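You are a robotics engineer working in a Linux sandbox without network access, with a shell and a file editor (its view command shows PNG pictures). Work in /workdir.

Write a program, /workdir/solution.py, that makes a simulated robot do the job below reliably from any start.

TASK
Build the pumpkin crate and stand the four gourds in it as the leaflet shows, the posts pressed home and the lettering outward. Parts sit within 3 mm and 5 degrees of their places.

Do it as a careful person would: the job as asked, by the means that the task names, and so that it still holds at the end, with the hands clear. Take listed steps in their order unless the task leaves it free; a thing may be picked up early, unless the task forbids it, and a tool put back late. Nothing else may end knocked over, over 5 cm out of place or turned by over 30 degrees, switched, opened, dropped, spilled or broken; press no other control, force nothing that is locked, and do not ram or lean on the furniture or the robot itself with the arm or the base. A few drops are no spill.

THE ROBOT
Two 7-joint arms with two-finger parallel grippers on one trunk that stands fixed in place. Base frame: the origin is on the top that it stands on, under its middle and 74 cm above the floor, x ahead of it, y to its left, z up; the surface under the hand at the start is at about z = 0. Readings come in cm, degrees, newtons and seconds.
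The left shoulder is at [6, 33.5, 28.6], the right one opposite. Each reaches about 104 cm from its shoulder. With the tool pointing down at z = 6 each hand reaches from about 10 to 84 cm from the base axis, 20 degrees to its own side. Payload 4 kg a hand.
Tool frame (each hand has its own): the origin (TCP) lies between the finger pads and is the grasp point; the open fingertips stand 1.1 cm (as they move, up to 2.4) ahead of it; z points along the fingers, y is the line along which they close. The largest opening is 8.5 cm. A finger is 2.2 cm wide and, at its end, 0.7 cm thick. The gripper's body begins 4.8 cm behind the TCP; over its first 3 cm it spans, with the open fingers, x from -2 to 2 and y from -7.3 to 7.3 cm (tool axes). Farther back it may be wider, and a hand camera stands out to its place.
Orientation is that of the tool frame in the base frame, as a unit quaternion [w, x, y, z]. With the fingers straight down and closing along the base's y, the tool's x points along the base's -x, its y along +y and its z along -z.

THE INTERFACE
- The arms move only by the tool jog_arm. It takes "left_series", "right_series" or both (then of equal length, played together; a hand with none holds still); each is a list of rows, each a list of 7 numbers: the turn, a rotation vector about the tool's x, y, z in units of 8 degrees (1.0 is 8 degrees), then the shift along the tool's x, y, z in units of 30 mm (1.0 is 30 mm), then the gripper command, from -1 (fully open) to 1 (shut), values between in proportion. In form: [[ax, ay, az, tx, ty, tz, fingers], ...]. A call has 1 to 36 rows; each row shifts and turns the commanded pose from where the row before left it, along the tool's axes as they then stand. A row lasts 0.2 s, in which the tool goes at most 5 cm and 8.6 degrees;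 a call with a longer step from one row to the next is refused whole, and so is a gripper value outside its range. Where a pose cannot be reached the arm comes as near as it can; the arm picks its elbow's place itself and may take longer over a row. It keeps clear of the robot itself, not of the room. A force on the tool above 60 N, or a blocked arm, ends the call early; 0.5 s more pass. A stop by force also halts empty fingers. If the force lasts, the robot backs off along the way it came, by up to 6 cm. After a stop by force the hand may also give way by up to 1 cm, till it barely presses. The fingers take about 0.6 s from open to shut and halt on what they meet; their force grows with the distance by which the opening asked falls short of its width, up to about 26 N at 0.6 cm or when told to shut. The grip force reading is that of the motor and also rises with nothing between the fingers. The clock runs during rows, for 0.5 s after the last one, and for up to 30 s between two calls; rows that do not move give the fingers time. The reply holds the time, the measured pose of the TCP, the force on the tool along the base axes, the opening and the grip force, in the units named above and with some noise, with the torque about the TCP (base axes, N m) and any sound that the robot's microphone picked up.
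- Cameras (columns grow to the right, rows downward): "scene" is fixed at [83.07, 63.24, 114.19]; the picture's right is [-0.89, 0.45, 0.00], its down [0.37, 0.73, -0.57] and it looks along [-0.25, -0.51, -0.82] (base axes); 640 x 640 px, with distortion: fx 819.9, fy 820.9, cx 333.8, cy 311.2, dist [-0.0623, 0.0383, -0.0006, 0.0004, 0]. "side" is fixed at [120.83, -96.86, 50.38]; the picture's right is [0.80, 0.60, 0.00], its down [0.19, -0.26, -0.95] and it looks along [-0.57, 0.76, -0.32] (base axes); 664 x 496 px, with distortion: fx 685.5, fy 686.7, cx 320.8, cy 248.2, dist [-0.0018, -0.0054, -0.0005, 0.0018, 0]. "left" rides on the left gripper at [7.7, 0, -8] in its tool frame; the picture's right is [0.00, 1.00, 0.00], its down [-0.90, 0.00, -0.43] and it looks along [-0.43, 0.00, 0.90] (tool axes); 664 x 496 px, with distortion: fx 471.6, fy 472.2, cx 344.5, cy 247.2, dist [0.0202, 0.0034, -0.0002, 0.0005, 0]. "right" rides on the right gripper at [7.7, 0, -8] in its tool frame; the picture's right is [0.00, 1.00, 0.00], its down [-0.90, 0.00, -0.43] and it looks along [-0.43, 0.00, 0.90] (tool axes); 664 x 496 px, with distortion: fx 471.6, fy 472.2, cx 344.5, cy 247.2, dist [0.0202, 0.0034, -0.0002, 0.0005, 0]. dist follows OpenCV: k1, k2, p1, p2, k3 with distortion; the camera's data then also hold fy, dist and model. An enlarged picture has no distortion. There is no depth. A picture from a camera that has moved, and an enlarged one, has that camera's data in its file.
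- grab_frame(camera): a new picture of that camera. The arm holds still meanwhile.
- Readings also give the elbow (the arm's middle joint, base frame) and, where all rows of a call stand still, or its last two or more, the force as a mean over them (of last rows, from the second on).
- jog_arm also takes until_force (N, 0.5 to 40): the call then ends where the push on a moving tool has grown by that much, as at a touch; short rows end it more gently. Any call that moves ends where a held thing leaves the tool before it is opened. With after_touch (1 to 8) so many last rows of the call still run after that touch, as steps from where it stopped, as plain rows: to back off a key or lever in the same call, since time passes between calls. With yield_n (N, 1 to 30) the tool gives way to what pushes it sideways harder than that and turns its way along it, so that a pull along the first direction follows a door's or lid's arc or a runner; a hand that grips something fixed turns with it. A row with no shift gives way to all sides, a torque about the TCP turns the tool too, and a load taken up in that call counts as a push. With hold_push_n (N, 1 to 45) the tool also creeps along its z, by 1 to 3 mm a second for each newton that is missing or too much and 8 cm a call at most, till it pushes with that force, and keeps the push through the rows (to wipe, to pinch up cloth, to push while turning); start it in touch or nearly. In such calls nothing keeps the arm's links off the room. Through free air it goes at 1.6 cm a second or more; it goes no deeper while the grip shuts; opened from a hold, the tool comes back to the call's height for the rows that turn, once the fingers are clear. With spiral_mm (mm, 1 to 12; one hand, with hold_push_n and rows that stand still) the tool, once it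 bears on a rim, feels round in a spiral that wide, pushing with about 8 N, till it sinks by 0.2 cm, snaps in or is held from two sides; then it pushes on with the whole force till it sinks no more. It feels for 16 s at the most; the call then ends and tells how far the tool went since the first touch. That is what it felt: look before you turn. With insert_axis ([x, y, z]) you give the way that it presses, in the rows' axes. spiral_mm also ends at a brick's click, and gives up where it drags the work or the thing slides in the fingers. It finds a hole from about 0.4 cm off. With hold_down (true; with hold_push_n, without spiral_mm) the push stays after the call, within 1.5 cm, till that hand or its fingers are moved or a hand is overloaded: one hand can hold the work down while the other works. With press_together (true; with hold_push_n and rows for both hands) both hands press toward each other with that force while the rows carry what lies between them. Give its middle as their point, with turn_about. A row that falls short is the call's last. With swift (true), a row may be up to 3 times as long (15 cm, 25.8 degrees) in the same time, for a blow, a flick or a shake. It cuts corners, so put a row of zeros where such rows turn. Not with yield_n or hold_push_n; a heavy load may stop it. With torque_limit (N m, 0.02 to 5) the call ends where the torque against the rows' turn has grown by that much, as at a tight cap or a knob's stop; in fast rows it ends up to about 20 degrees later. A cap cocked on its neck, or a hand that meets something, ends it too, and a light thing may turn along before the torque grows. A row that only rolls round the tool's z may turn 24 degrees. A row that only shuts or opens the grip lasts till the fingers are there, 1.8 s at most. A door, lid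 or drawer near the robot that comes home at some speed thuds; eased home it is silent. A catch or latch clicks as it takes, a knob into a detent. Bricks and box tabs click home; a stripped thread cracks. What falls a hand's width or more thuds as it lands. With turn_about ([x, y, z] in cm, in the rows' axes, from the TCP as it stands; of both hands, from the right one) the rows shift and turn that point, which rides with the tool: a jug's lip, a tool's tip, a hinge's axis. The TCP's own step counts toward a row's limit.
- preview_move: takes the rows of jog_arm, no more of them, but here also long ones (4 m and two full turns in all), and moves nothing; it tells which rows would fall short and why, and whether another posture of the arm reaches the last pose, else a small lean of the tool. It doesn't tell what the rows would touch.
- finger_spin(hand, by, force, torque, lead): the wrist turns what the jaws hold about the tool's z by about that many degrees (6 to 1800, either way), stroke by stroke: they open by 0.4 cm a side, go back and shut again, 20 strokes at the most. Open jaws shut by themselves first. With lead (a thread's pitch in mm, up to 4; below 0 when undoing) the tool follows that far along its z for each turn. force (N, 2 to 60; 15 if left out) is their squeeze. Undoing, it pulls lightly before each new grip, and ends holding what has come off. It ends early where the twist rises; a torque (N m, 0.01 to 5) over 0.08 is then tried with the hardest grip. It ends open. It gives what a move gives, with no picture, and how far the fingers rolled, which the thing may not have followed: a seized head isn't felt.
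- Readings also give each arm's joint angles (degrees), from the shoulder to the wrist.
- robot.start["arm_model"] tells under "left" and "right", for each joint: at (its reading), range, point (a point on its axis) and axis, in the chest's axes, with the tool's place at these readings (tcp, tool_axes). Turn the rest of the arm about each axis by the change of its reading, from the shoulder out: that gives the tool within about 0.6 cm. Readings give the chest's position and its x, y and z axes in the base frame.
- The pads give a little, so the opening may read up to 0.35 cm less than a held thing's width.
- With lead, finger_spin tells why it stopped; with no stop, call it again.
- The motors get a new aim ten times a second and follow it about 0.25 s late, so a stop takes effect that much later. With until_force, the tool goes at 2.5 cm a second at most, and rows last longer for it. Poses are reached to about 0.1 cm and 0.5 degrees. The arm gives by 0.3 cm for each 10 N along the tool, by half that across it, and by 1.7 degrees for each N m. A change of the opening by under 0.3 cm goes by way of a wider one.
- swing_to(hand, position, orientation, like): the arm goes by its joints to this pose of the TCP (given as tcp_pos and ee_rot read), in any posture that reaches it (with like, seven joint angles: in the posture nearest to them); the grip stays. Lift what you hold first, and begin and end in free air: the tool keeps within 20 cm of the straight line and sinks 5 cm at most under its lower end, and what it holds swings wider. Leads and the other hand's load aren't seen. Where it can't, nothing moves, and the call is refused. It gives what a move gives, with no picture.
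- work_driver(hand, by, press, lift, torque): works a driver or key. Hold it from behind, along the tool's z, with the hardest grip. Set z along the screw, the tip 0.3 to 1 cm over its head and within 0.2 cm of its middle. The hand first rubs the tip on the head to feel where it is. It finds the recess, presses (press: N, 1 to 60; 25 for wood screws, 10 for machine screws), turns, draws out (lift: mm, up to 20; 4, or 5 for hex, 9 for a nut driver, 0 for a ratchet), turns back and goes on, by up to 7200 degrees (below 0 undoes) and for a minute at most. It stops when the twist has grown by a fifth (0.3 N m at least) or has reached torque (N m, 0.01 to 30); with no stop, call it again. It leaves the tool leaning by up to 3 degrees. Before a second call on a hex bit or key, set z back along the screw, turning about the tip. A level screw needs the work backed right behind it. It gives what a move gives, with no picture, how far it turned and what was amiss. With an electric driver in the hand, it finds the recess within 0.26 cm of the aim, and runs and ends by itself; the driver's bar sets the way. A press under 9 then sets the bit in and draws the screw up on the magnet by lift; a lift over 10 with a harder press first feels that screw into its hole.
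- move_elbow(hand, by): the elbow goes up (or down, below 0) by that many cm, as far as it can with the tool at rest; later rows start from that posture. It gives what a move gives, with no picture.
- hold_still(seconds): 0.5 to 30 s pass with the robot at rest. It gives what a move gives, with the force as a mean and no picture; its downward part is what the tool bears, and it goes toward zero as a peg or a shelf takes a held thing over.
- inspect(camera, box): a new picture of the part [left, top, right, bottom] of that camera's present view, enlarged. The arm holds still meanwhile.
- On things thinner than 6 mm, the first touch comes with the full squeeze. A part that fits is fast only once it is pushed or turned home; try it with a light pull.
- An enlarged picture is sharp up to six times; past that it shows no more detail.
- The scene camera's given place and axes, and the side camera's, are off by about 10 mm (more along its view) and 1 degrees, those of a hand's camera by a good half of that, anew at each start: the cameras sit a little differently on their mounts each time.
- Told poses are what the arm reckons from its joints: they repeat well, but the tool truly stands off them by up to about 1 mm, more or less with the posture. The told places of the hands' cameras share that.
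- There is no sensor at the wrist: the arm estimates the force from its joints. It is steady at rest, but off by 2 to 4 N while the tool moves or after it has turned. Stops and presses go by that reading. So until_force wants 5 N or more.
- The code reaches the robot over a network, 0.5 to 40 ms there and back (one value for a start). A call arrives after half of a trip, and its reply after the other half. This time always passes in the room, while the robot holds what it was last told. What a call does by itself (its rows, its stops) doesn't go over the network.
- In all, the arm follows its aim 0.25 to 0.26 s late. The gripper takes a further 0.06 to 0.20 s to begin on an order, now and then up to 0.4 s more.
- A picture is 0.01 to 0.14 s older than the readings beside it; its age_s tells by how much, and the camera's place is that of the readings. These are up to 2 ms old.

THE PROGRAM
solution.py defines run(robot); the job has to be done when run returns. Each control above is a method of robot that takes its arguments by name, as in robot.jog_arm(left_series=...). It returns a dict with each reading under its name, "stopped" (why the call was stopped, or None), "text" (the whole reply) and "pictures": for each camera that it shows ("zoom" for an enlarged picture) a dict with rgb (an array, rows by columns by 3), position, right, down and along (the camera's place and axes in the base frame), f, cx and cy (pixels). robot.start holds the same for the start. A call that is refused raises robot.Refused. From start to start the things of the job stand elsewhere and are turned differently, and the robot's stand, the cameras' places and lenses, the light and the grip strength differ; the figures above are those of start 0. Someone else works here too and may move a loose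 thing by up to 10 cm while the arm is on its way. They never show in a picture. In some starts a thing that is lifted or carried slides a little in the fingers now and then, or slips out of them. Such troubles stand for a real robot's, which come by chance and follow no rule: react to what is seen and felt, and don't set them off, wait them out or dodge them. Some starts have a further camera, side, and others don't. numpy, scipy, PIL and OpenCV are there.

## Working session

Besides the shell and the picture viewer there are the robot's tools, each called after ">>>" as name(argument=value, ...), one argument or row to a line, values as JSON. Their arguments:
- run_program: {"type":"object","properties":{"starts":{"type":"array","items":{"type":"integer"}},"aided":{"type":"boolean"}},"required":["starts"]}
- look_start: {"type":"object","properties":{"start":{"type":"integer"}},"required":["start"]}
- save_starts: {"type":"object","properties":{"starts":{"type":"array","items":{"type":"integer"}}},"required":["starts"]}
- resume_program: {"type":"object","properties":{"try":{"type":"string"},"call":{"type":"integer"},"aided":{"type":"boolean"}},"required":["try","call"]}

Start 0 reads:
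time_s: 0.0
left_tcp_pos: [43.59, 14.79, 30.82]
left_ee_rot: [0.0, -0.001, 1.0, 0.0]
left_contact_force: [0.0, 0.0, 0.0]
left_moment: [0.0, 0.0, 0.0]
left_grip_width: 8.51
left_gripper_force: 0.0
left_joint angles: [2.9, 18.2, -31.4, 87.3, 9.6, 77.1, 144.8]
left_elbow: [18.9, 32.99, 68.6]
right_tcp_pos: [50.0, -21.25, 29.12]
right_ee_rot: [0.0, -0.001, 1.0, 0.0]
right_contact_force: [0.0, 0.0, 0.0]
right_moment: [0.0, 0.0, 0.0]
right_grip_width: 8.51
right_gripper_force: 0.0
right_joint angles: [-18.4, 30.4, -54.8, 82.1, 24.8, 80.2, 143.3]
right_elbow: [25.49, -40.3, 65.1]
chest position: [-0.02, -0.0, 28.59]
chest axes: [[1.0, 0.0004, 0.0], [-0.0004, 1.0, 0.0], [0.0, 0.0, 1.0]]
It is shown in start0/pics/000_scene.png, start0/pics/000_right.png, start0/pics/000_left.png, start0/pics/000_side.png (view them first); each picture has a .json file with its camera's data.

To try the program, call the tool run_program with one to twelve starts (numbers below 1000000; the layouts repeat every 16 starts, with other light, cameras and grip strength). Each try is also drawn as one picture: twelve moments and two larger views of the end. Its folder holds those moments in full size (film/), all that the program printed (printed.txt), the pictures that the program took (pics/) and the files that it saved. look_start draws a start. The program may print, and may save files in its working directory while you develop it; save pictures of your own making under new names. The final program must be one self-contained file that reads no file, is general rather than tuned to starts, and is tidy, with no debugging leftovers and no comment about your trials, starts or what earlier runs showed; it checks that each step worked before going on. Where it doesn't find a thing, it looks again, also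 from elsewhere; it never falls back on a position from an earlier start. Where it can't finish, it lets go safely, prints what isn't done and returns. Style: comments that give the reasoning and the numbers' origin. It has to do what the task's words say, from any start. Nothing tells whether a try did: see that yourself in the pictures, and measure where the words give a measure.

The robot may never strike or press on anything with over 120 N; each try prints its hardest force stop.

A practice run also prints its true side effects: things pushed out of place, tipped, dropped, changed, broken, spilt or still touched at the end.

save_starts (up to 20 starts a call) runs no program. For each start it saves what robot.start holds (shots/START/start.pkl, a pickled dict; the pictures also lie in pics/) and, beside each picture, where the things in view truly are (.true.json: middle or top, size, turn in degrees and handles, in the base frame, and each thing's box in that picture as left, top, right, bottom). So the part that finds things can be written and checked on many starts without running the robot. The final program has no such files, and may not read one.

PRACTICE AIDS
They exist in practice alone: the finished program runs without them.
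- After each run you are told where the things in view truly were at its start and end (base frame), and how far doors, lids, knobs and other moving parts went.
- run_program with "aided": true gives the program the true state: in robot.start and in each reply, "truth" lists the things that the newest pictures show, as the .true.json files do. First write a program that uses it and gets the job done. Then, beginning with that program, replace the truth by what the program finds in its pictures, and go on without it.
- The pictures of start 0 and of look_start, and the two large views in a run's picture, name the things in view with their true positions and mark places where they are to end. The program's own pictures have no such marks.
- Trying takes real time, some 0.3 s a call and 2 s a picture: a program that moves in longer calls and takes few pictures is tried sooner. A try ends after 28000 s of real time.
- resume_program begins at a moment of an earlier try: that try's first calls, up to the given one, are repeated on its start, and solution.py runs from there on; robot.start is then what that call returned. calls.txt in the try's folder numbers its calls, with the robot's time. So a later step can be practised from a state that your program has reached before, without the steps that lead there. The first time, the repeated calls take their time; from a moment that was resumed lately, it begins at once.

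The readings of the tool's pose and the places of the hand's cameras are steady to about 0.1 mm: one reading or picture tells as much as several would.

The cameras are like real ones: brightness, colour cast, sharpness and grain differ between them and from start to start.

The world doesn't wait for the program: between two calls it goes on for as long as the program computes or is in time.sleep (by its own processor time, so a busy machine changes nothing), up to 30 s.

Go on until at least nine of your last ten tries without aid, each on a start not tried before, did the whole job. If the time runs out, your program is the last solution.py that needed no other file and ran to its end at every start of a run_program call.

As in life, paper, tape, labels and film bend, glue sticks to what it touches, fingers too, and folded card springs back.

```bash
cd /workdir; ls -laR . | head -50; cat start0/pics/*.json; nproc; python3 -c "import cv2, scipy, numpy; print(cv2.__version__, scipy.__version__, numpy.__version__)"
```

```text
.:
total 16
drwxr-xr-x  4 agent agent 4096 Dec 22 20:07 .
drwxr-xr-x 22 root  root  4096 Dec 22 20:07 ..
drwxr-xr-x  2 agent agent 4096 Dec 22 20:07 pics
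drwxr-xr-x  3 agent agent 4096 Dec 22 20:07 start0

./pics:
total 8
drwxr-xr-x 2 agent agent 4096 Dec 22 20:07 .
drwxr-xr-x 4 agent agent 4096 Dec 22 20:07 ..

./start0:
total 12
drwxr-xr-x 3 agent agent 4096 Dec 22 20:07 .
drwxr-xr-x 4 agent agent 4096 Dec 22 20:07 ..
drwxr-xr-x 2 agent agent 4096 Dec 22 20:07 pics

./start0/pics:
total 1840
drwxr-xr-x 2 agent agent   4096 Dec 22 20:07 .
drwxr-xr-x 3 agent agent   4096 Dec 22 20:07 ..
-rw-r--r-- 1 agent agent    268 Jan  1  1970 000_left.json
-rw-r--r-- 1 agent agent 437061 Jan  1  1970 000_left.png
-rw-r--r-- 1 agent agent    270 Jan  1  1970 000_right.json
-rw-r--r-- 1 agent agent 351451 Jan  1  1970 000_right.png
-rw-r--r-- 1 agent agent    274 Jan  1  1970 000_scene.json
-rw-r--r-- 1 agent agent 537851 Jan  1  1970 000_scene.png
-rw-r--r-- 1 agent agent    276 Jan  1  1970 000_side.json
-rw-r--r-- 1 agent agent 525329 Jan  1  1970 000_side.png
{"position": [35.94, 14.72, 38.82], "right": [-0.0016, 1.0, 0.0012], "down": [0.902, 0.0008, 0.4317], "along": [0.4317, 0.0018, -0.902], "f": 471.6, "cx": 344.5, "cy": 247.2, "fy": 472.2, "dist": [0.0202, 0.0034, -0.0002, 0.0005, 0], "model": "radial", "age_s": 0.017}{"position": [42.34, -21.28, 37.14], "right": [-0.002, 1.0, 0.0013], "down": [0.9025, 0.0012, 0.4307], "along": [0.4307, 0.0021, -0.9026], "f": 471.6, "cx": 344.5, "cy": 247.2, "fy": 472.2, "dist": [0.0202, 0.0034, -0.0002, 0.0005, 0], "model": "radial", "age_s": 0.043}{"position": [83.07, 63.24, 114.19], "right": [-0.8949, 0.4462, 0.0], "down": [0.3665, 0.735, -0.5705], "along": [-0.2545, -0.5105, -0.8213], "f": 819.9, "cx": 333.8, "cy": 311.2, "fy": 820.9, "dist": [-0.0623, 0.0383, -0.0006, 0.0004, 0], "model": "radial", "age_s": 0.088}{"position": [120.83, -96.86, 50.38], "right": [0.8006, 0.5992, 0.0], "down":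 [0.1939, -0.2591, -0.9462], "along": [-0.5669, 0.7576, -0.3236], "f": 685.5, "cx": 320.8, "cy": 248.2, "fy": 686.7, "dist": [-0.0018, -0.0054, -0.0005, 0.0018, 0], "model": "radial", "age_s": 0.082}2
4.12.0 1.16.1 2.3.5
```

View /workdir/start0/pics/000_scene.png

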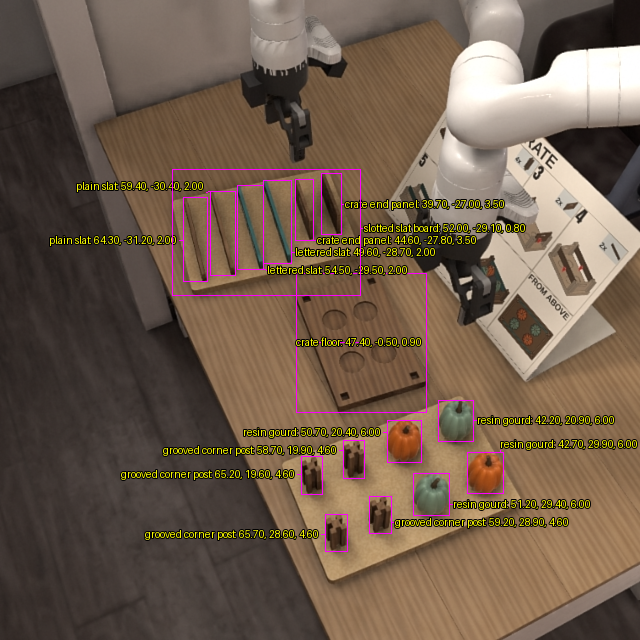

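View /workdir/start0/pics/000_right.png

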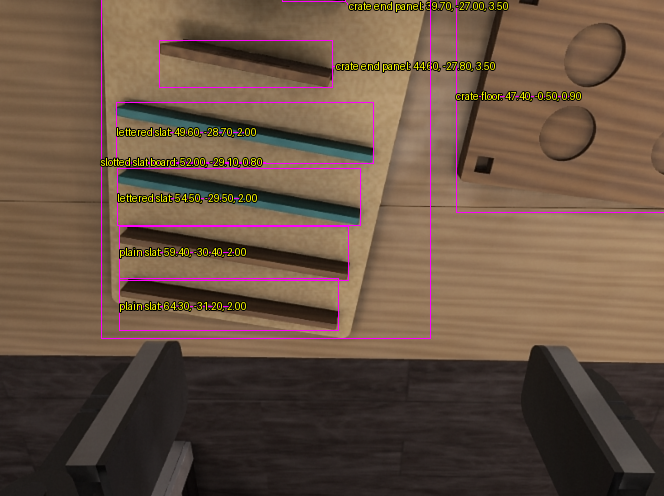

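View /workdir/start0/pics/000_left.png

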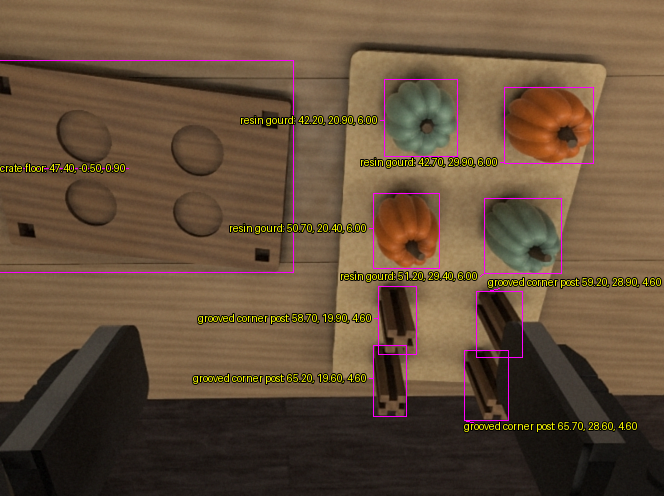

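View /workdir/start0/pics/000_side.png

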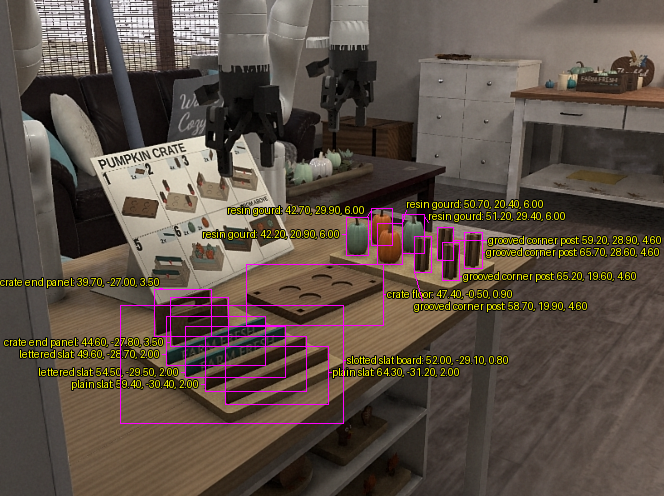

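>>> save_starts(
  starts=[0,1,2,3,4,5,6,7,8,9,10,11,12,13,14,15],
)

```text
shots/0: start.pkl, pics/000_scene.true.json, pics/000_right.true.json, pics/000_left.true.json, pics/000_side.true.json
shots/1: start.pkl, pics/000_scene.true.json, pics/000_right.true.json, pics/000_left.true.json, pics/000_side.true.json
shots/2: start.pkl, pics/000_scene.true.json, pics/000_right.true.json, pics/000_left.true.json, pics/000_side.true.json
shots/3: start.pkl, pics/000_scene.true.json, pics/000_right.true.json, pics/000_left.true.json, pics/000_side.true.json
shots/4: start.pkl, pics/000_scene.true.json, pics/000_right.true.json, pics/000_left.true.json, pics/000_side.true.json
shots/5: start.pkl, pics/000_scene.true.json, pics/000_right.true.json, pics/000_left.true.json, pics/000_side.true.json
shots/6: start.pkl, pics/000_scene.true.json, pics/000_right.true.json, pics/000_left.true.json, pics/000_side.true.json
shots/7: start.pkl, pics/000_scene.true.json, pics/000_right.true.json, pics/000_left.true.json, pics/000_side.true.json
shots/8: start.pkl, pics/000_scene.true.json, pics/000_right.true.json, pics/000_left.true.json, pics/000_side.true.json
shots/9: start.pkl, pics/000_scene.true.json, pics/000_right.true.json, pics/000_left.true.json, pics/000_side.true.json
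shots/10: start.pkl, pics/000_scene.true.json, pics/000_right.true.json, pics/000_left.true.json, pics/000_side.true.json
shots/11: start.pkl, pics/000_scene.true.json, pics/000_right.true.json, pics/000_left.true.json, pics/000_side.true.json
shots/12: start.pkl, pics/000_scene.true.json, pics/000_right.true.json, pics/000_left.true.json, pics/000_side.true.json
shots/13: start.pkl, pics/000_scene.true.json, pics/000_right.true.json, pics/000_left.true.json, pics/000_side.true.json
shots/14: start.pkl, pics/000_scene.true.json, pics/000_right.true.json, pics/000_left.true.json, pics/000_side.true.json
shots/15: start.pkl, pics/000_scene.true.json, pics/000_right.true.json, pics/000_left.true.json, pics/000_side.true.json
```

```bash
cd /workdir; ls -R shots/0 shots/1; python3 -c "
import json
for t in json.load(open('shots/0/pics/000_scene.true.json')) if isinstance(json.load(open('shots/0/pics/000_scene.true.json')),list) else [json.load(open('shots/0/pics/000_scene.true.json'))]: print(t)
"; python3 -c "
import pickle
d=pickle.load(open('shots/0/start.pkl','rb'))
for k,v in d.items():
    if k!='pictures': print(k,':',v)
for k,v in d['pictures'].items(): print(k,{a:(b if a!='rgb' else b.shape) for a,b in v.items()})
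"
```

```text
shots/0:
pics
start.pkl

shots/0/pics:
000_left.json
000_left.png
000_left.true.json
000_right.json
000_right.png
000_right.true.json
000_scene.json
000_scene.png
000_scene.true.json
000_side.json
000_side.png
000_side.true.json

shots/1:
pics
start.pkl

shots/1/pics:
000_left.json
000_left.png
000_left.true.json
000_right.json
000_right.png
000_right.true.json
000_scene.json
000_scene.png
000_scene.true.json
000_side.json
000_side.png
000_side.true.json
{'time_s': 0.0, 'things': [{'name': 'crate floor', 'centre': [47.4, -0.5, 0.9], 'size': [22.6, 14.6, 1.8], 'yaw': 83.0, 'tilt': 0, 'foot_top_z': [0.0, 1.8], 'box': [296, 273, 426, 412]}, {'name': 'plain slat', 'centre': [64.3, -31.2, 2.0], 'size': [18.4, 0.6, 3.0], 'yaw': 80.0, 'tilt': 0, 'foot_top_z': [0.5, 3.5], 'box': [183, 197, 207, 281]}, {'name': 'lettered slat', 'centre': [54.5, -29.5, 2.0], 'size': [18.4, 0.6, 3.0], 'yaw': 80.0, 'tilt': 0, 'foot_top_z': [0.5, 3.5], 'box': [237, 185, 263, 269]}, {'name': 'crate end panel', 'centre': [44.6, -27.8, 3.5], 'size': [10.4, 0.6, 6.0], 'yaw': 80.0, 'tilt': 0, 'foot_top_z': [0.5, 6.5], 'box': [295, 179, 313, 240]}, {'name': 'plain slat', 'centre': [59.4, -30.4, 2.0], 'size': [18.4, 0.6, 3.0], 'yaw': 80.0, 'tilt': 0, 'foot_top_z': [0.5, 3.5], 'box': [210, 191, 235, 275]}, {'name': 'lettered slat', 'centre': [49.6, -28.7, 2.0], 'size': [18.4, 0.6, 3.0], 'yaw': 80.0, 'tilt': 0, 'foot_top_z': [0.5, 3.5], 'box': [263, 180, 291, 263]}, {'name': 'crate end panel', 'centre': [39.7, -27.0, 3.5], 'size': [10.4, 0.6, 6.0], 'yaw': 80.0, 'tilt': 0, 'foot_top_z': [0.5, 6.5], 'box': [321, 173, 341, 234]}, {'name': 'resin gourd', 'centre': [50.7, 20.4, 6.0], 'size': [4.9, 4.9, 8.3], 'yaw': 87.0, 'tilt': 0, 'foot_top_z': [1.8, 10.1], 'box': [387, 420, 421, 462]}, {'name': 'resin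 gourd', 'centre': [51.2, 29.4, 6.0], 'size': [4.9, 4.9, 8.3], 'yaw': 157.0, 'tilt': 0, 'foot_top_z': [1.8, 10.1], 'box': [413, 473, 449, 515]}, {'name': 'resin gourd', 'centre': [42.2, 20.9, 6.0], 'size': [4.9, 4.9, 8.3], 'yaw': -133.0, 'tilt': 0, 'foot_top_z': [1.8, 10.1], 'box': [438, 400, 473, 441]}, {'name': 'resin gourd', 'centre': [42.7, 29.9, 6.0], 'size': [4.9, 4.9, 8.3], 'yaw': -63.0, 'tilt': 0, 'foot_top_z': [1.8, 10.1], 'box': [467, 452, 503, 493]}, {'name': 'grooved corner post', 'centre': [65.2, 19.6, 4.6], 'size': [2.2, 2.2, 8.0], 'yaw': 87.0, 'tilt': 0, 'foot_top_z': [0.6, 8.6], 'box': [301, 456, 322, 494]}, {'name': 'grooved corner post', 'centre': [65.7, 28.6, 4.6], 'size': [2.2, 2.2, 8.0], 'yaw': 87.0, 'tilt': 0, 'foot_top_z': [0.6, 8.6], 'box': [325, 514, 347, 551]}, {'name': 'grooved corner post', 'centre': [58.7, 19.9, 4.6], 'size': [2.2, 2.2, 8.0], 'yaw': 87.0, 'tilt': 0, 'foot_top_z': [0.6, 8.6], 'box': [343, 440, 364, 478]}, {'name': 'grooved corner post', 'centre': [59.2, 28.9, 4.6], 'size': [2.2, 2.2, 8.0], 'yaw': 87.0, 'tilt': 0, 'foot_top_z': [0.6, 8.6], 'box': [369, 496, 391, 533]}, {'name': 'slotted slat board', 'centre': [52.0, -29.1, 0.8], 'size': [21.5, 30.0, 1.5], 'yaw': 80.0, 'tilt': 0, 'foot_top_z': [0.0, 1.5], 'box': [172, 169, 360, 295]}]}
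stopped : None
text : time_s: 0.0
left_tcp_pos: [43.59, 14.79, 30.82]
left_ee_rot: [0.0, -0.001, 1.0, 0.0]
left_contact_force: [0.0, 0.0, 0.0]
left_moment: [0.0, 0.0, 0.0]
left_grip_width: 8.51
left_gripper_force: 0.0
left_joint angles: [2.9, 18.2, -31.4, 87.3, 9.6, 77.1, 144.8]
left_elbow: [18.9, 32.99, 68.6]
right_tcp_pos: [50.0, -21.25, 29.12]
right_ee_rot: [0.0, -0.001, 1.0, 0.0]
right_contact_force: [0.0, 0.0, 0.0]
right_moment: [0.0, 0.0, 0.0]
right_grip_width: 8.51
right_gripper_force: 0.0
right_joint angles: [-18.4, 30.4, -54.8, 82.1, 24.8, 80.2, 143.3]
right_elbow: [25.49, -40.3, 65.1]
chest position: [-0.02, -0.0, 28.59]
chest axes: [[1.0, 0.0004, 0.0], [-0.0004, 1.0, 0.0], [0.0, 0.0, 1.0]]
time_s : 0.0
left_tcp_pos : [43.59, 14.79, 30.82]
left_ee_rot : [0.0, -0.001, 1.0, 0.0]
left_contact_force : [0.0, 0.0, 0.0]
left_moment : [0.0, 0.0, 0.0]
left_grip_width : 8.51
left_gripper_force : 0.0
left_joint angles : [2.9, 18.2, -31.4, 87.3, 9.6, 77.1, 144.8]
left_elbow : [18.9, 32.99, 68.6]
right_tcp_pos : [50.0, -21.25, 29.12]
right_ee_rot : [0.0, -0.001, 1.0, 0.0]
right_contact_force : [0.0, 0.0, 0.0]
right_moment : [0.0, 0.0, 0.0]
right_grip_width : 8.51
right_gripper_force : 0.0
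right_joint angles : [-18.4, 30.4, -54.8, 82.1, 24.8, 80.2, 143.3]
right_elbow : [25.49, -40.3, 65.1]
chest position : [-0.02, -0.0, 28.59]
chest axes : [[1.0, 0.0004, 0.0], [-0.0004, 1.0, 0.0], [0.0, 0.0, 1.0]]
arm_model : {'left': {'at': [2.91, 18.24, -31.37, 87.33, 9.64, 77.08, 144.76], 'range': [[-175.0, 175.0], [-126.0, 126.0], [-175.0, 175.0], [2.0, 145.0], [-175.0, 175.0], [-117.0, 117.0], [-175.0, 175.0]], 'point': [[6.0, 33.0, -12.83], [6.03, 33.54, 0.0], [12.64, 33.84, 19.98], [18.87, 32.98, 40.07], [35.14, 20.75, 35.53], [43.58, 14.79, 33.17], [43.58, 14.77, 16.43]], 'axis': [[0.0, 0.0, -1.0], [0.0508, 0.9987, 0.0], [0.3126, -0.0159, 0.9498], [0.5371, 0.8276, -0.1629], [0.7972, -0.5612, -0.2227], [0.5757, 0.8177, 0.0003], [0.0009, -0.0003, -1.0]], 'slides': [False, False, False, False, False, False, False], 'tcp': [43.59, 14.77, 2.22], 'tool_axes': [[-1.0, -0.0015, -0.0009], [-0.0015, 1.0, -0.0003], [0.0009, -0.0003, -1.0]]}, 'right': {'at': [-18.4, 30.39, -54.8, 82.09, 24.81, 80.22, 143.29], 'range': [[-175.0, 175.0], [-126.0, 126.0], [-175.0, 175.0], [2.0, 145.0], [-175.0, 175.0], [-117.0, 117.0], [-175.0, 175.0]], 'point': [[6.0, -33.0, -12.83], [5.83, -33.51, 0.0], [15.73, -37.47, 18.15], [25.52, -40.34, 36.56], [41.65, -27.54, 33.28], [49.99, -21.28, 31.48], [49.98, -21.27, 14.73]], 'axis': [[0.0, 0.0, 1.0], [0.3157, 0.9489, 0.0], [-0.48, 0.1597, -0.8626], [-0.4868, 0.7695, 0.4134], [-0.7889, -0.5905, 0.1701], [-0.5993, 0.8006, -0.0002], [0.0001, 0.0003, 1.0]], 'slides': [False, False, False, False, False, False, False], 'tcp': [49.98, -21.27, 0.53], 'tool_axes': [[-1.0, -0.0018, 0.0001], [-0.0018, 1.0, -0.0003], [-0.0001, -0.0003, -1.0]]}}
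scene {'position': array([ 83.07,  63.24, 114.19]), 'right': array([-0.8949,  0.4462,  0.    ]), 'down': array([ 0.3665,  0.735 , -0.5705]), 'along': array([-0.2545, -0.5105, -0.8213]), 'f': 819.9, 'cx': 333.8, 'cy': 311.2, 'fy': 820.9, 'dist': array([-0.0623,  0.0383, -0.0006,  0.0004,  0.    ]), 'model': 'radial', 'age_s': 0.088, 'rgb': (640, 640, 3)}
right {'position': array([ 42.34, -21.28,  37.14]), 'right': array([-0.002 ,  1.    ,  0.0013]), 'down': array([0.9025, 0.0012, 0.4307]), 'along': array([ 0.4307,  0.0021, -0.9026]), 'f': 471.6, 'cx': 344.5, 'cy': 247.2, 'fy': 472.2, 'dist': array([ 0.0202,  0.0034, -0.0002,  0.0005,  0.    ]), 'model': 'radial', 'age_s': 0.043, 'rgb': (496, 664, 3)}
left {'position': array([35.94, 14.72, 38.82]), 'right': array([-0.0016,  1.    ,  0.0012]), 'down': array([9.020e-01, 8.000e-04, 4.317e-01]), 'along': array([ 0.4317,  0.0018, -0.902 ]), 'f': 471.6, 'cx': 344.5, 'cy': 247.2, 'fy': 472.2, 'dist': array([ 0.0202,  0.0034, -0.0002,  0.0005,  0.    ]), 'model': 'radial', 'age_s': 0.017, 'rgb': (496, 664, 3)}
side {'position': array([120.83, -96.86,  50.38]), 'right': array([0.8006, 0.5992, 0.    ]), 'down': array([ 0.1939, -0.2591, -0.9462]), 'along': array([-0.5669,  0.7576, -0.3236]), 'f': 685.5, 'cx': 320.8, 'cy': 248.2, 'fy': 686.7, 'dist': array([-0.0018, -0.0054, -0.0005,  0.0018,  0.    ]), 'model': 'radial', 'age_s': 0.082, 'rgb': (496, 664, 3)}
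```

```bash
cd /workdir; mkdir -p v; python3 -c "
import pickle, numpy as np, cv2, json
for cam in ['scene','side','left','right']:
    ims=[]
    for s in range(16):
        d=pickle.load(open(f'shots/{s}/start.pkl','rb'))
        im=d['pictures'][cam]['rgb'][:,:,::-1].copy()
        cv2.putText(im,str(s),(5,25),0,0.9,(0,255,255),2)
        ims.append(im)
    for h in range(2):
        sub=ims[8*h:8*h+8]
        M=np.vstack([np.hstack(sub[i*4:i*4+4]) for i in range(2)])
        cv2.imwrite(f'v/{cam}{h}.png',cv2.resize(M,None,fx=0.75,fy=0.75,interpolation=cv2.INTER_AREA))
for s in range(16):
    d=pickle.load(open(f'shots/{s}/start.pkl','rb'))
    print('--',s,d['left_tcp_pos'],d['right_tcp_pos'],d['chest position'],d['pictures']['scene']['position'],d['pictures']['side']['position'],d['pictures']['left']['f'],d['pictures']['left']['rgb'].shape)
    seen={}
    for cam in ['scene','side','left','right']:
        for t in json.load(open(f'shots/{s}/pics/000_{cam}.true.json'))['things']:
            seen[(t['name'],tuple(t['centre']))]=t
    for k in sorted(seen): 
        t=seen[k]; print('   ',t['name'],t['centre'],t['size'],t['yaw'],t['tilt'])
" > v/all.txt; head -100 v/all.txt; grep -e '--' v/all.txt
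```

```text
-- 0 [43.59, 14.79, 30.82] [50.0, -21.25, 29.12] [-0.02, -0.0, 28.59] [ 83.07  63.24 114.19] [120.83 -96.86  50.38] 471.6 (496, 664, 3)
    crate end panel [39.7, -27.0, 3.5] [10.4, 0.6, 6.0] 80.0 0
    crate end panel [44.6, -27.8, 3.5] [10.4, 0.6, 6.0] 80.0 0
    crate floor [47.4, -0.5, 0.9] [22.6, 14.6, 1.8] 83.0 0
    grooved corner post [58.7, 19.9, 4.6] [2.2, 2.2, 8.0] 87.0 0
    grooved corner post [59.2, 28.9, 4.6] [2.2, 2.2, 8.0] 87.0 0
    grooved corner post [65.2, 19.6, 4.6] [2.2, 2.2, 8.0] 87.0 0
    grooved corner post [65.7, 28.6, 4.6] [2.2, 2.2, 8.0] 87.0 0
    lettered slat [49.6, -28.7, 2.0] [18.4, 0.6, 3.0] 80.0 0
    lettered slat [54.5, -29.5, 2.0] [18.4, 0.6, 3.0] 80.0 0
    plain slat [59.4, -30.4, 2.0] [18.4, 0.6, 3.0] 80.0 0
    plain slat [64.3, -31.2, 2.0] [18.4, 0.6, 3.0] 80.0 0
    resin gourd [42.2, 20.9, 6.0] [4.9, 4.9, 8.3] -133.0 0
    resin gourd [42.7, 29.9, 6.0] [4.9, 4.9, 8.3] -63.0 0
    resin gourd [50.7, 20.4, 6.0] [4.9, 4.9, 8.3] 87.0 0
    resin gourd [51.2, 29.4, 6.0] [4.9, 4.9, 8.3] 157.0 0
    slotted slat board [52.0, -29.1, 0.8] [21.5, 30.0, 1.5] 80.0 0
-- 1 [42.46, 17.69, 28.64] [54.22, -21.86, 24.05] [-0.0, 0.01, 28.58] [85.51 60.34 60.58] [130.49 -78.52  57.33] 471.6 (496, 664, 3)
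    crate end panel [38.6, -26.9, 3.5] [10.4, 0.6, 6.0] 91.0 0
    crate end panel [43.6, -26.8, 3.5] [10.4, 0.6, 6.0] 91.0 0
    crate floor [46.2, -0.5, 0.9] [22.6, 14.6, 1.8] 102.0 0
    grooved corner post [56.5, 20.0, 4.6] [2.2, 2.2, 8.0] 90.0 0
    grooved corner post [56.5, 29.0, 4.6] [2.2, 2.2, 8.0] 90.0 0
    grooved corner post [63.0, 20.0, 4.6] [2.2, 2.2, 8.0] 90.0 0
    grooved corner post [63.0, 29.0, 4.6] [2.2, 2.2, 8.0] 90.0 0
    lettered slat [48.6, -26.7, 2.0] [18.4, 0.6, 3.0] 91.0 0
    lettered slat [53.6, -26.6, 2.0] [18.4, 0.6, 3.0] 91.0 0
    plain slat [58.6, -26.5, 2.0] [18.4, 0.6, 3.0] 91.0 0
    plain slat [63.6, -26.4, 2.0] [18.4, 0.6, 3.0] 91.0 0
    resin gourd [40.0, 20.0, 6.0] [4.9, 4.9, 8.3] -130.0 0
    resin gourd [40.0, 29.0, 6.0] [4.9, 4.9, 8.3] -60.0 0
    resin gourd [48.5, 20.0, 6.0] [4.9, 4.9, 8.3] 90.0 0
    resin gourd [48.5, 29.0, 6.0] [4.9, 4.9, 8.3] 160.0 0
    slotted slat board [51.1, -26.6, 0.8] [21.5, 30.0, 1.5] 91.0 0
-- 2 [44.95, 10.04, 27.0] [45.92, -29.13, 28.7] [-0.01, 0.02, 28.58] [106.27  84.38 136.89] [ 85.59 -74.99  43.84] 471.6 (496, 664, 3)
    crate end panel [33.1, -31.2, 3.5] [10.4, 0.6, 6.0] 90.0 0
    crate end panel [38.1, -31.2, 3.5] [10.4, 0.6, 6.0] 90.0 0
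    crate floor [43.0, -5.2, 0.9] [22.6, 14.6, 1.8] 81.0 0
    grooved corner post [52.3, 28.7, 4.6] [2.2, 2.2, 8.0] 90.0 0
    grooved corner post [52.4, 19.7, 4.6] [2.2, 2.2, 8.0] 90.0 0
    grooved corner post [58.8, 28.7, 4.6] [2.2, 2.2, 8.0] 90.0 0
    grooved corner post [58.9, 19.7, 4.6] [2.2, 2.2, 8.0] 90.0 0
    lettered slat [43.1, -31.2, 2.0] [18.4, 0.6, 3.0] 90.0 0
    lettered slat [48.1, -31.2, 2.0] [18.4, 0.6, 3.0] 90.0 0
    plain slat [53.1, -31.2, 2.0] [18.4, 0.6, 3.0] 90.0 0
    plain slat [58.1, -31.3, 2.0] [18.4, 0.6, 3.0] 90.0 0
    resin gourd [35.8, 28.6, 6.0] [4.9, 4.9, 8.3] -60.0 0
    resin gourd [35.9, 19.6, 6.0] [4.9, 4.9, 8.3] -130.0 0
    resin gourd [44.4, 19.6, 6.0] [4.9, 4.9, 8.3] 90.0 0
    resin gourd [44.4, 28.6, 6.0] [4.9, 4.9, 8.3] 160.0 0
    slotted slat board [45.6, -31.2, 0.8] [21.5, 30.0, 1.5] 90.0 0
-- 3 [42.34, 17.83, 30.54] [47.75, -25.98, 29.07] [-0.0, 0.01, 28.57] [ 83.09  78.74 101.16] [105.27 -68.66  43.  ] 471.6 (496, 664, 3)
    crate end panel [39.9, -26.6, 3.5] [10.4, 0.6, 6.0] 72.0 0
    crate end panel [44.7, -28.1, 3.5] [10.4, 0.6, 6.0] 72.0 0
    crate floor [47.9, 0.3, 0.9] [22.6, 14.6, 1.8] 88.0 0
    grooved corner post [55.4, 30.5, 4.6] [2.2, 2.2, 8.0] 98.0 0
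    grooved corner post [56.6, 21.6, 4.6] [2.2, 2.2, 8.0] 98.0 0
    grooved corner post [61.9, 31.3, 4.6] [2.2, 2.2, 8.0] 98.0 0
    grooved corner post [63.1, 22.4, 4.6] [2.2, 2.2, 8.0] 98.0 0
    lettered slat [49.4, -29.6, 2.0] [18.4, 0.6, 3.0] 72.0 0
    lettered slat [54.2, -31.2, 2.0] [18.4, 0.6, 3.0] 72.0 0
    plain slat [58.9, -32.7, 2.0] [18.4, 0.6, 3.0] 72.0 0
    plain slat [63.7, -34.3, 2.0] [18.4, 0.6, 3.0] 72.0 0
    resin gourd [39.1, 28.3, 6.0] [4.9, 4.9, 8.3] -52.0 0
    resin gourd [40.3, 19.4, 6.0] [4.9, 4.9, 8.3] -122.0 0
    resin gourd [47.5, 29.4, 6.0] [4.9, 4.9, 8.3] 168.0 0
    resin gourd [48.7, 20.5, 6.0] [4.9, 4.9, 8.3] 98.0 0
    slotted slat board [51.8, -30.4, 0.8] [21.5, 30.0, 1.5] 72.0 0
-- 4 [51.49, 32.31, 25.43] [42.93, -16.47, 28.4] [0.01, -0.01, 28.59] [ 88.75 -58.85  61.12] [108.74  99.16  50.36] 471.6 (496, 664, 3)
    crate end panel [34.9, -26.1, 3.5] [10.4, 0.6, 6.0] 91.0 0
    crate end panel [39.9, -26.1, 3.5] [10.4, 0.6, 6.0] 91.0 0
    crate floor [39.2, 4.6, 0.9] [22.6, 14.6, 1.8] 90.0 0
    crate post board [48.3, 30.0, 0.9] [19.0, 30.0, 1.8] 102.0 0
    grooved corner post [52.7, 35.6, 4.6] [2.2, 2.2, 8.0] 102.0 0
    grooved corner post [54.6, 26.8, 4.6] [2.2, 2.2, 8.0] 102.0 0
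    grooved corner post [59.1, 36.9, 4.6] [2.2, 2.2, 8.0] 102.0 0
    grooved corner post [61.0, 28.1, 4.6] [2.2, 2.2, 8.0] 102.0 0
    lettered slat [44.9, -26.0, 2.0] [18.4, 0.6, 3.0] 91.0 0
    lettered slat [49.9, -25.9, 2.0] [18.4, 0.6, 3.0] 91.0 0
    plain slat [54.9, -25.9, 2.0] [18.4, 0.6, 3.0] 91.0 0
    plain slat [59.9, -25.8, 2.0] [18.4, 0.6, 3.0] 91.0 0
    resin gourd [36.6, 32.1, 6.0] [4.9, 4.9, 8.3] -48.0 0
    resin gourd [38.5, 23.3, 6.0] [4.9, 4.9, 8.3] -118.0 0
    resin gourd [44.9, 33.9, 6.0] [4.9, 4.9, 8.3] 172.0 0
    resin gourd [46.8, 25.0, 6.0] [4.9, 4.9, 8.3] 102.0 0
-- 5 [36.2, 10.08, 34.83] [42.09, -18.63, 33.16] [-0.01, 0.01, 28.56] [57.1  65.62 66.18] [ 90.07 -75.2   31.78] 471.6 (496, 664, 3)
    crate end panel [38.6, -30.2, 3.5] [10.4, 0.6, 6.0] 94.0 0
    crate end panel [43.6, -29.8, 3.5] [10.4, 0.6, 6.0] 94.0 0
    crate floor [44.8, -0.6, 0.9] [22.6, 14.6, 1.8] 91.0 0
    crate leaflet [18.7, -0.4, 13.3] [42.0, 19.3, 26.5] 97.0 0
    grooved corner post [57.6, 29.5, 4.6] [2.2, 2.2, 8.0] 93.0 0
    grooved corner post [58.1, 20.5, 4.6] [2.2, 2.2, 8.0] 93.0 0
    grooved corner post [64.1, 29.9, 4.6] [2.2, 2.2, 8.0] 93.0 0
    grooved corner post [64.6, 20.9, 4.6] [2.2, 2.2, 8.0] 93.0 0
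    lettered slat [48.6, -29.4, 2.0] [18.4, 0.6, 3.0] 94.0 0
    lettered slat [53.6, -29.1, 2.0] [18.4, 0.6, 3.0] 94.0 0
    plain slat [58.5, -28.7, 2.0] [18.4, 0.6, 3.0] 94.0 0
    plain slat [63.5, -28.3, 2.0] [18.4, 0.6, 3.0] 94.0 0
    resin gourd [41.2, 28.6, 6.0] [4.9, 4.9, 8.3] -57.0 0
    resin gourd [41.7, 19.7, 6.0] [4.9, 4.9, 8.3] -127.0 0
-- 0 [43.59, 14.79, 30.82] [50.0, -21.25, 29.12] [-0.02, -0.0, 28.59] [ 83.07  63.24 114.19] [120.83 -96.86  50.38] 471.6 (496, 664, 3)
-- 1 [42.46, 17.69, 28.64] [54.22, -21.86, 24.05] [-0.0, 0.01, 28.58] [85.51 60.34 60.58] [130.49 -78.52  57.33] 471.6 (496, 664, 3)
-- 2 [44.95, 10.04, 27.0] [45.92, -29.13, 28.7] [-0.01, 0.02, 28.58] [106.27  84.38 136.89] [ 85.59 -74.99  43.84] 471.6 (496, 664, 3)
-- 3 [42.34, 17.83, 30.54] [47.75, -25.98, 29.07] [-0.0, 0.01, 28.57] [ 83.09  78.74 101.16] [105.27 -68.66  43.  ] 471.6 (496, 664, 3)
-- 4 [51.49, 32.31, 25.43] [42.93, -16.47, 28.4] [0.01, -0.01, 28.59] [ 88.75 -58.85  61.12] [108.74  99.16  50.36] 471.6 (496, 664, 3)
-- 5 [36.2, 10.08, 34.83] [42.09, -18.63, 33.16] [-0.01, 0.01, 28.56] [57.1  65.62 66.18] [ 90.07 -75.2   31.78] 471.6 (496, 664, 3)
-- 6 [49.33, 22.79, 24.03] [50.75, -19.42, 24.94] [0.01, 0.01, 28.6] [ 90.69 -47.35  75.52] [107.23  96.38  44.23] 471.6 (496, 664, 3)
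-- 7 [42.04, 18.66, 26.14] [46.14, -28.72, 28.82] [0.01, 0.01, 28.59] [125.1  -61.03  92.86] [ 88.94 108.63  37.93] 471.6 (496, 664, 3)
-- 8 [44.15, 12.88, 30.21] [44.92, -30.68, 27.8] [-0.0, 0.0, 28.56] [ 84.   -63.4   73.44] [70.93 71.84 35.62] 471.6 (496, 664, 3)
-- 9 [41.64, 64.11, 27.01] [51.48, -26.6, 28.6] [-0.0, 0.01, 28.57] [85.1  92.2  65.35] [119.56 -45.48  56.52] 471.6 (496, 664, 3)
-- 10 [45.57, 6.71, 26.62] [47.42, -34.89, 26.93] [-0.0, -0.01, 28.57] [ 90.22 -58.12  72.07] [69.2  70.18 39.96] 471.6 (496, 664, 3)
-- 11 [42.57, 33.82, 32.38] [44.01, -13.52, 34.11] [0.01, 0.01, 28.58] [89.81 66.4  63.64] [112.04 -83.06  67.15] 471.6 (496, 664, 3)
-- 12 [44.09, 12.99, 32.35] [49.74, -21.98, 28.09] [-0.0, -0.01, 28.57] [74.19 67.18 58.53] [108.08 -59.66  46.93] 471.6 (496, 664, 3)
-- 13 [46.98, 27.3, 34.75] [49.84, -21.68, 28.08] [-0.01, -0.01, 28.6] [ 88.49 -57.9  114.88] [72.93 77.2  46.03] 471.6 (496, 664, 3)
-- 14 [47.18, 26.83, 33.13] [43.18, -15.85, 32.18] [0.01, -0.0, 28.57] [119.93  73.77  82.58] [77.8  79.87 33.72] 471.6 (496, 664, 3)
-- 15 [43.42, 15.28, 27.67] [42.48, -17.6, 33.9] [0.01, 0.01, 28.58] [ 97.39 -79.5  101.49] [66.24 78.39 35.86] 471.6 (496, 664, 3)
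```

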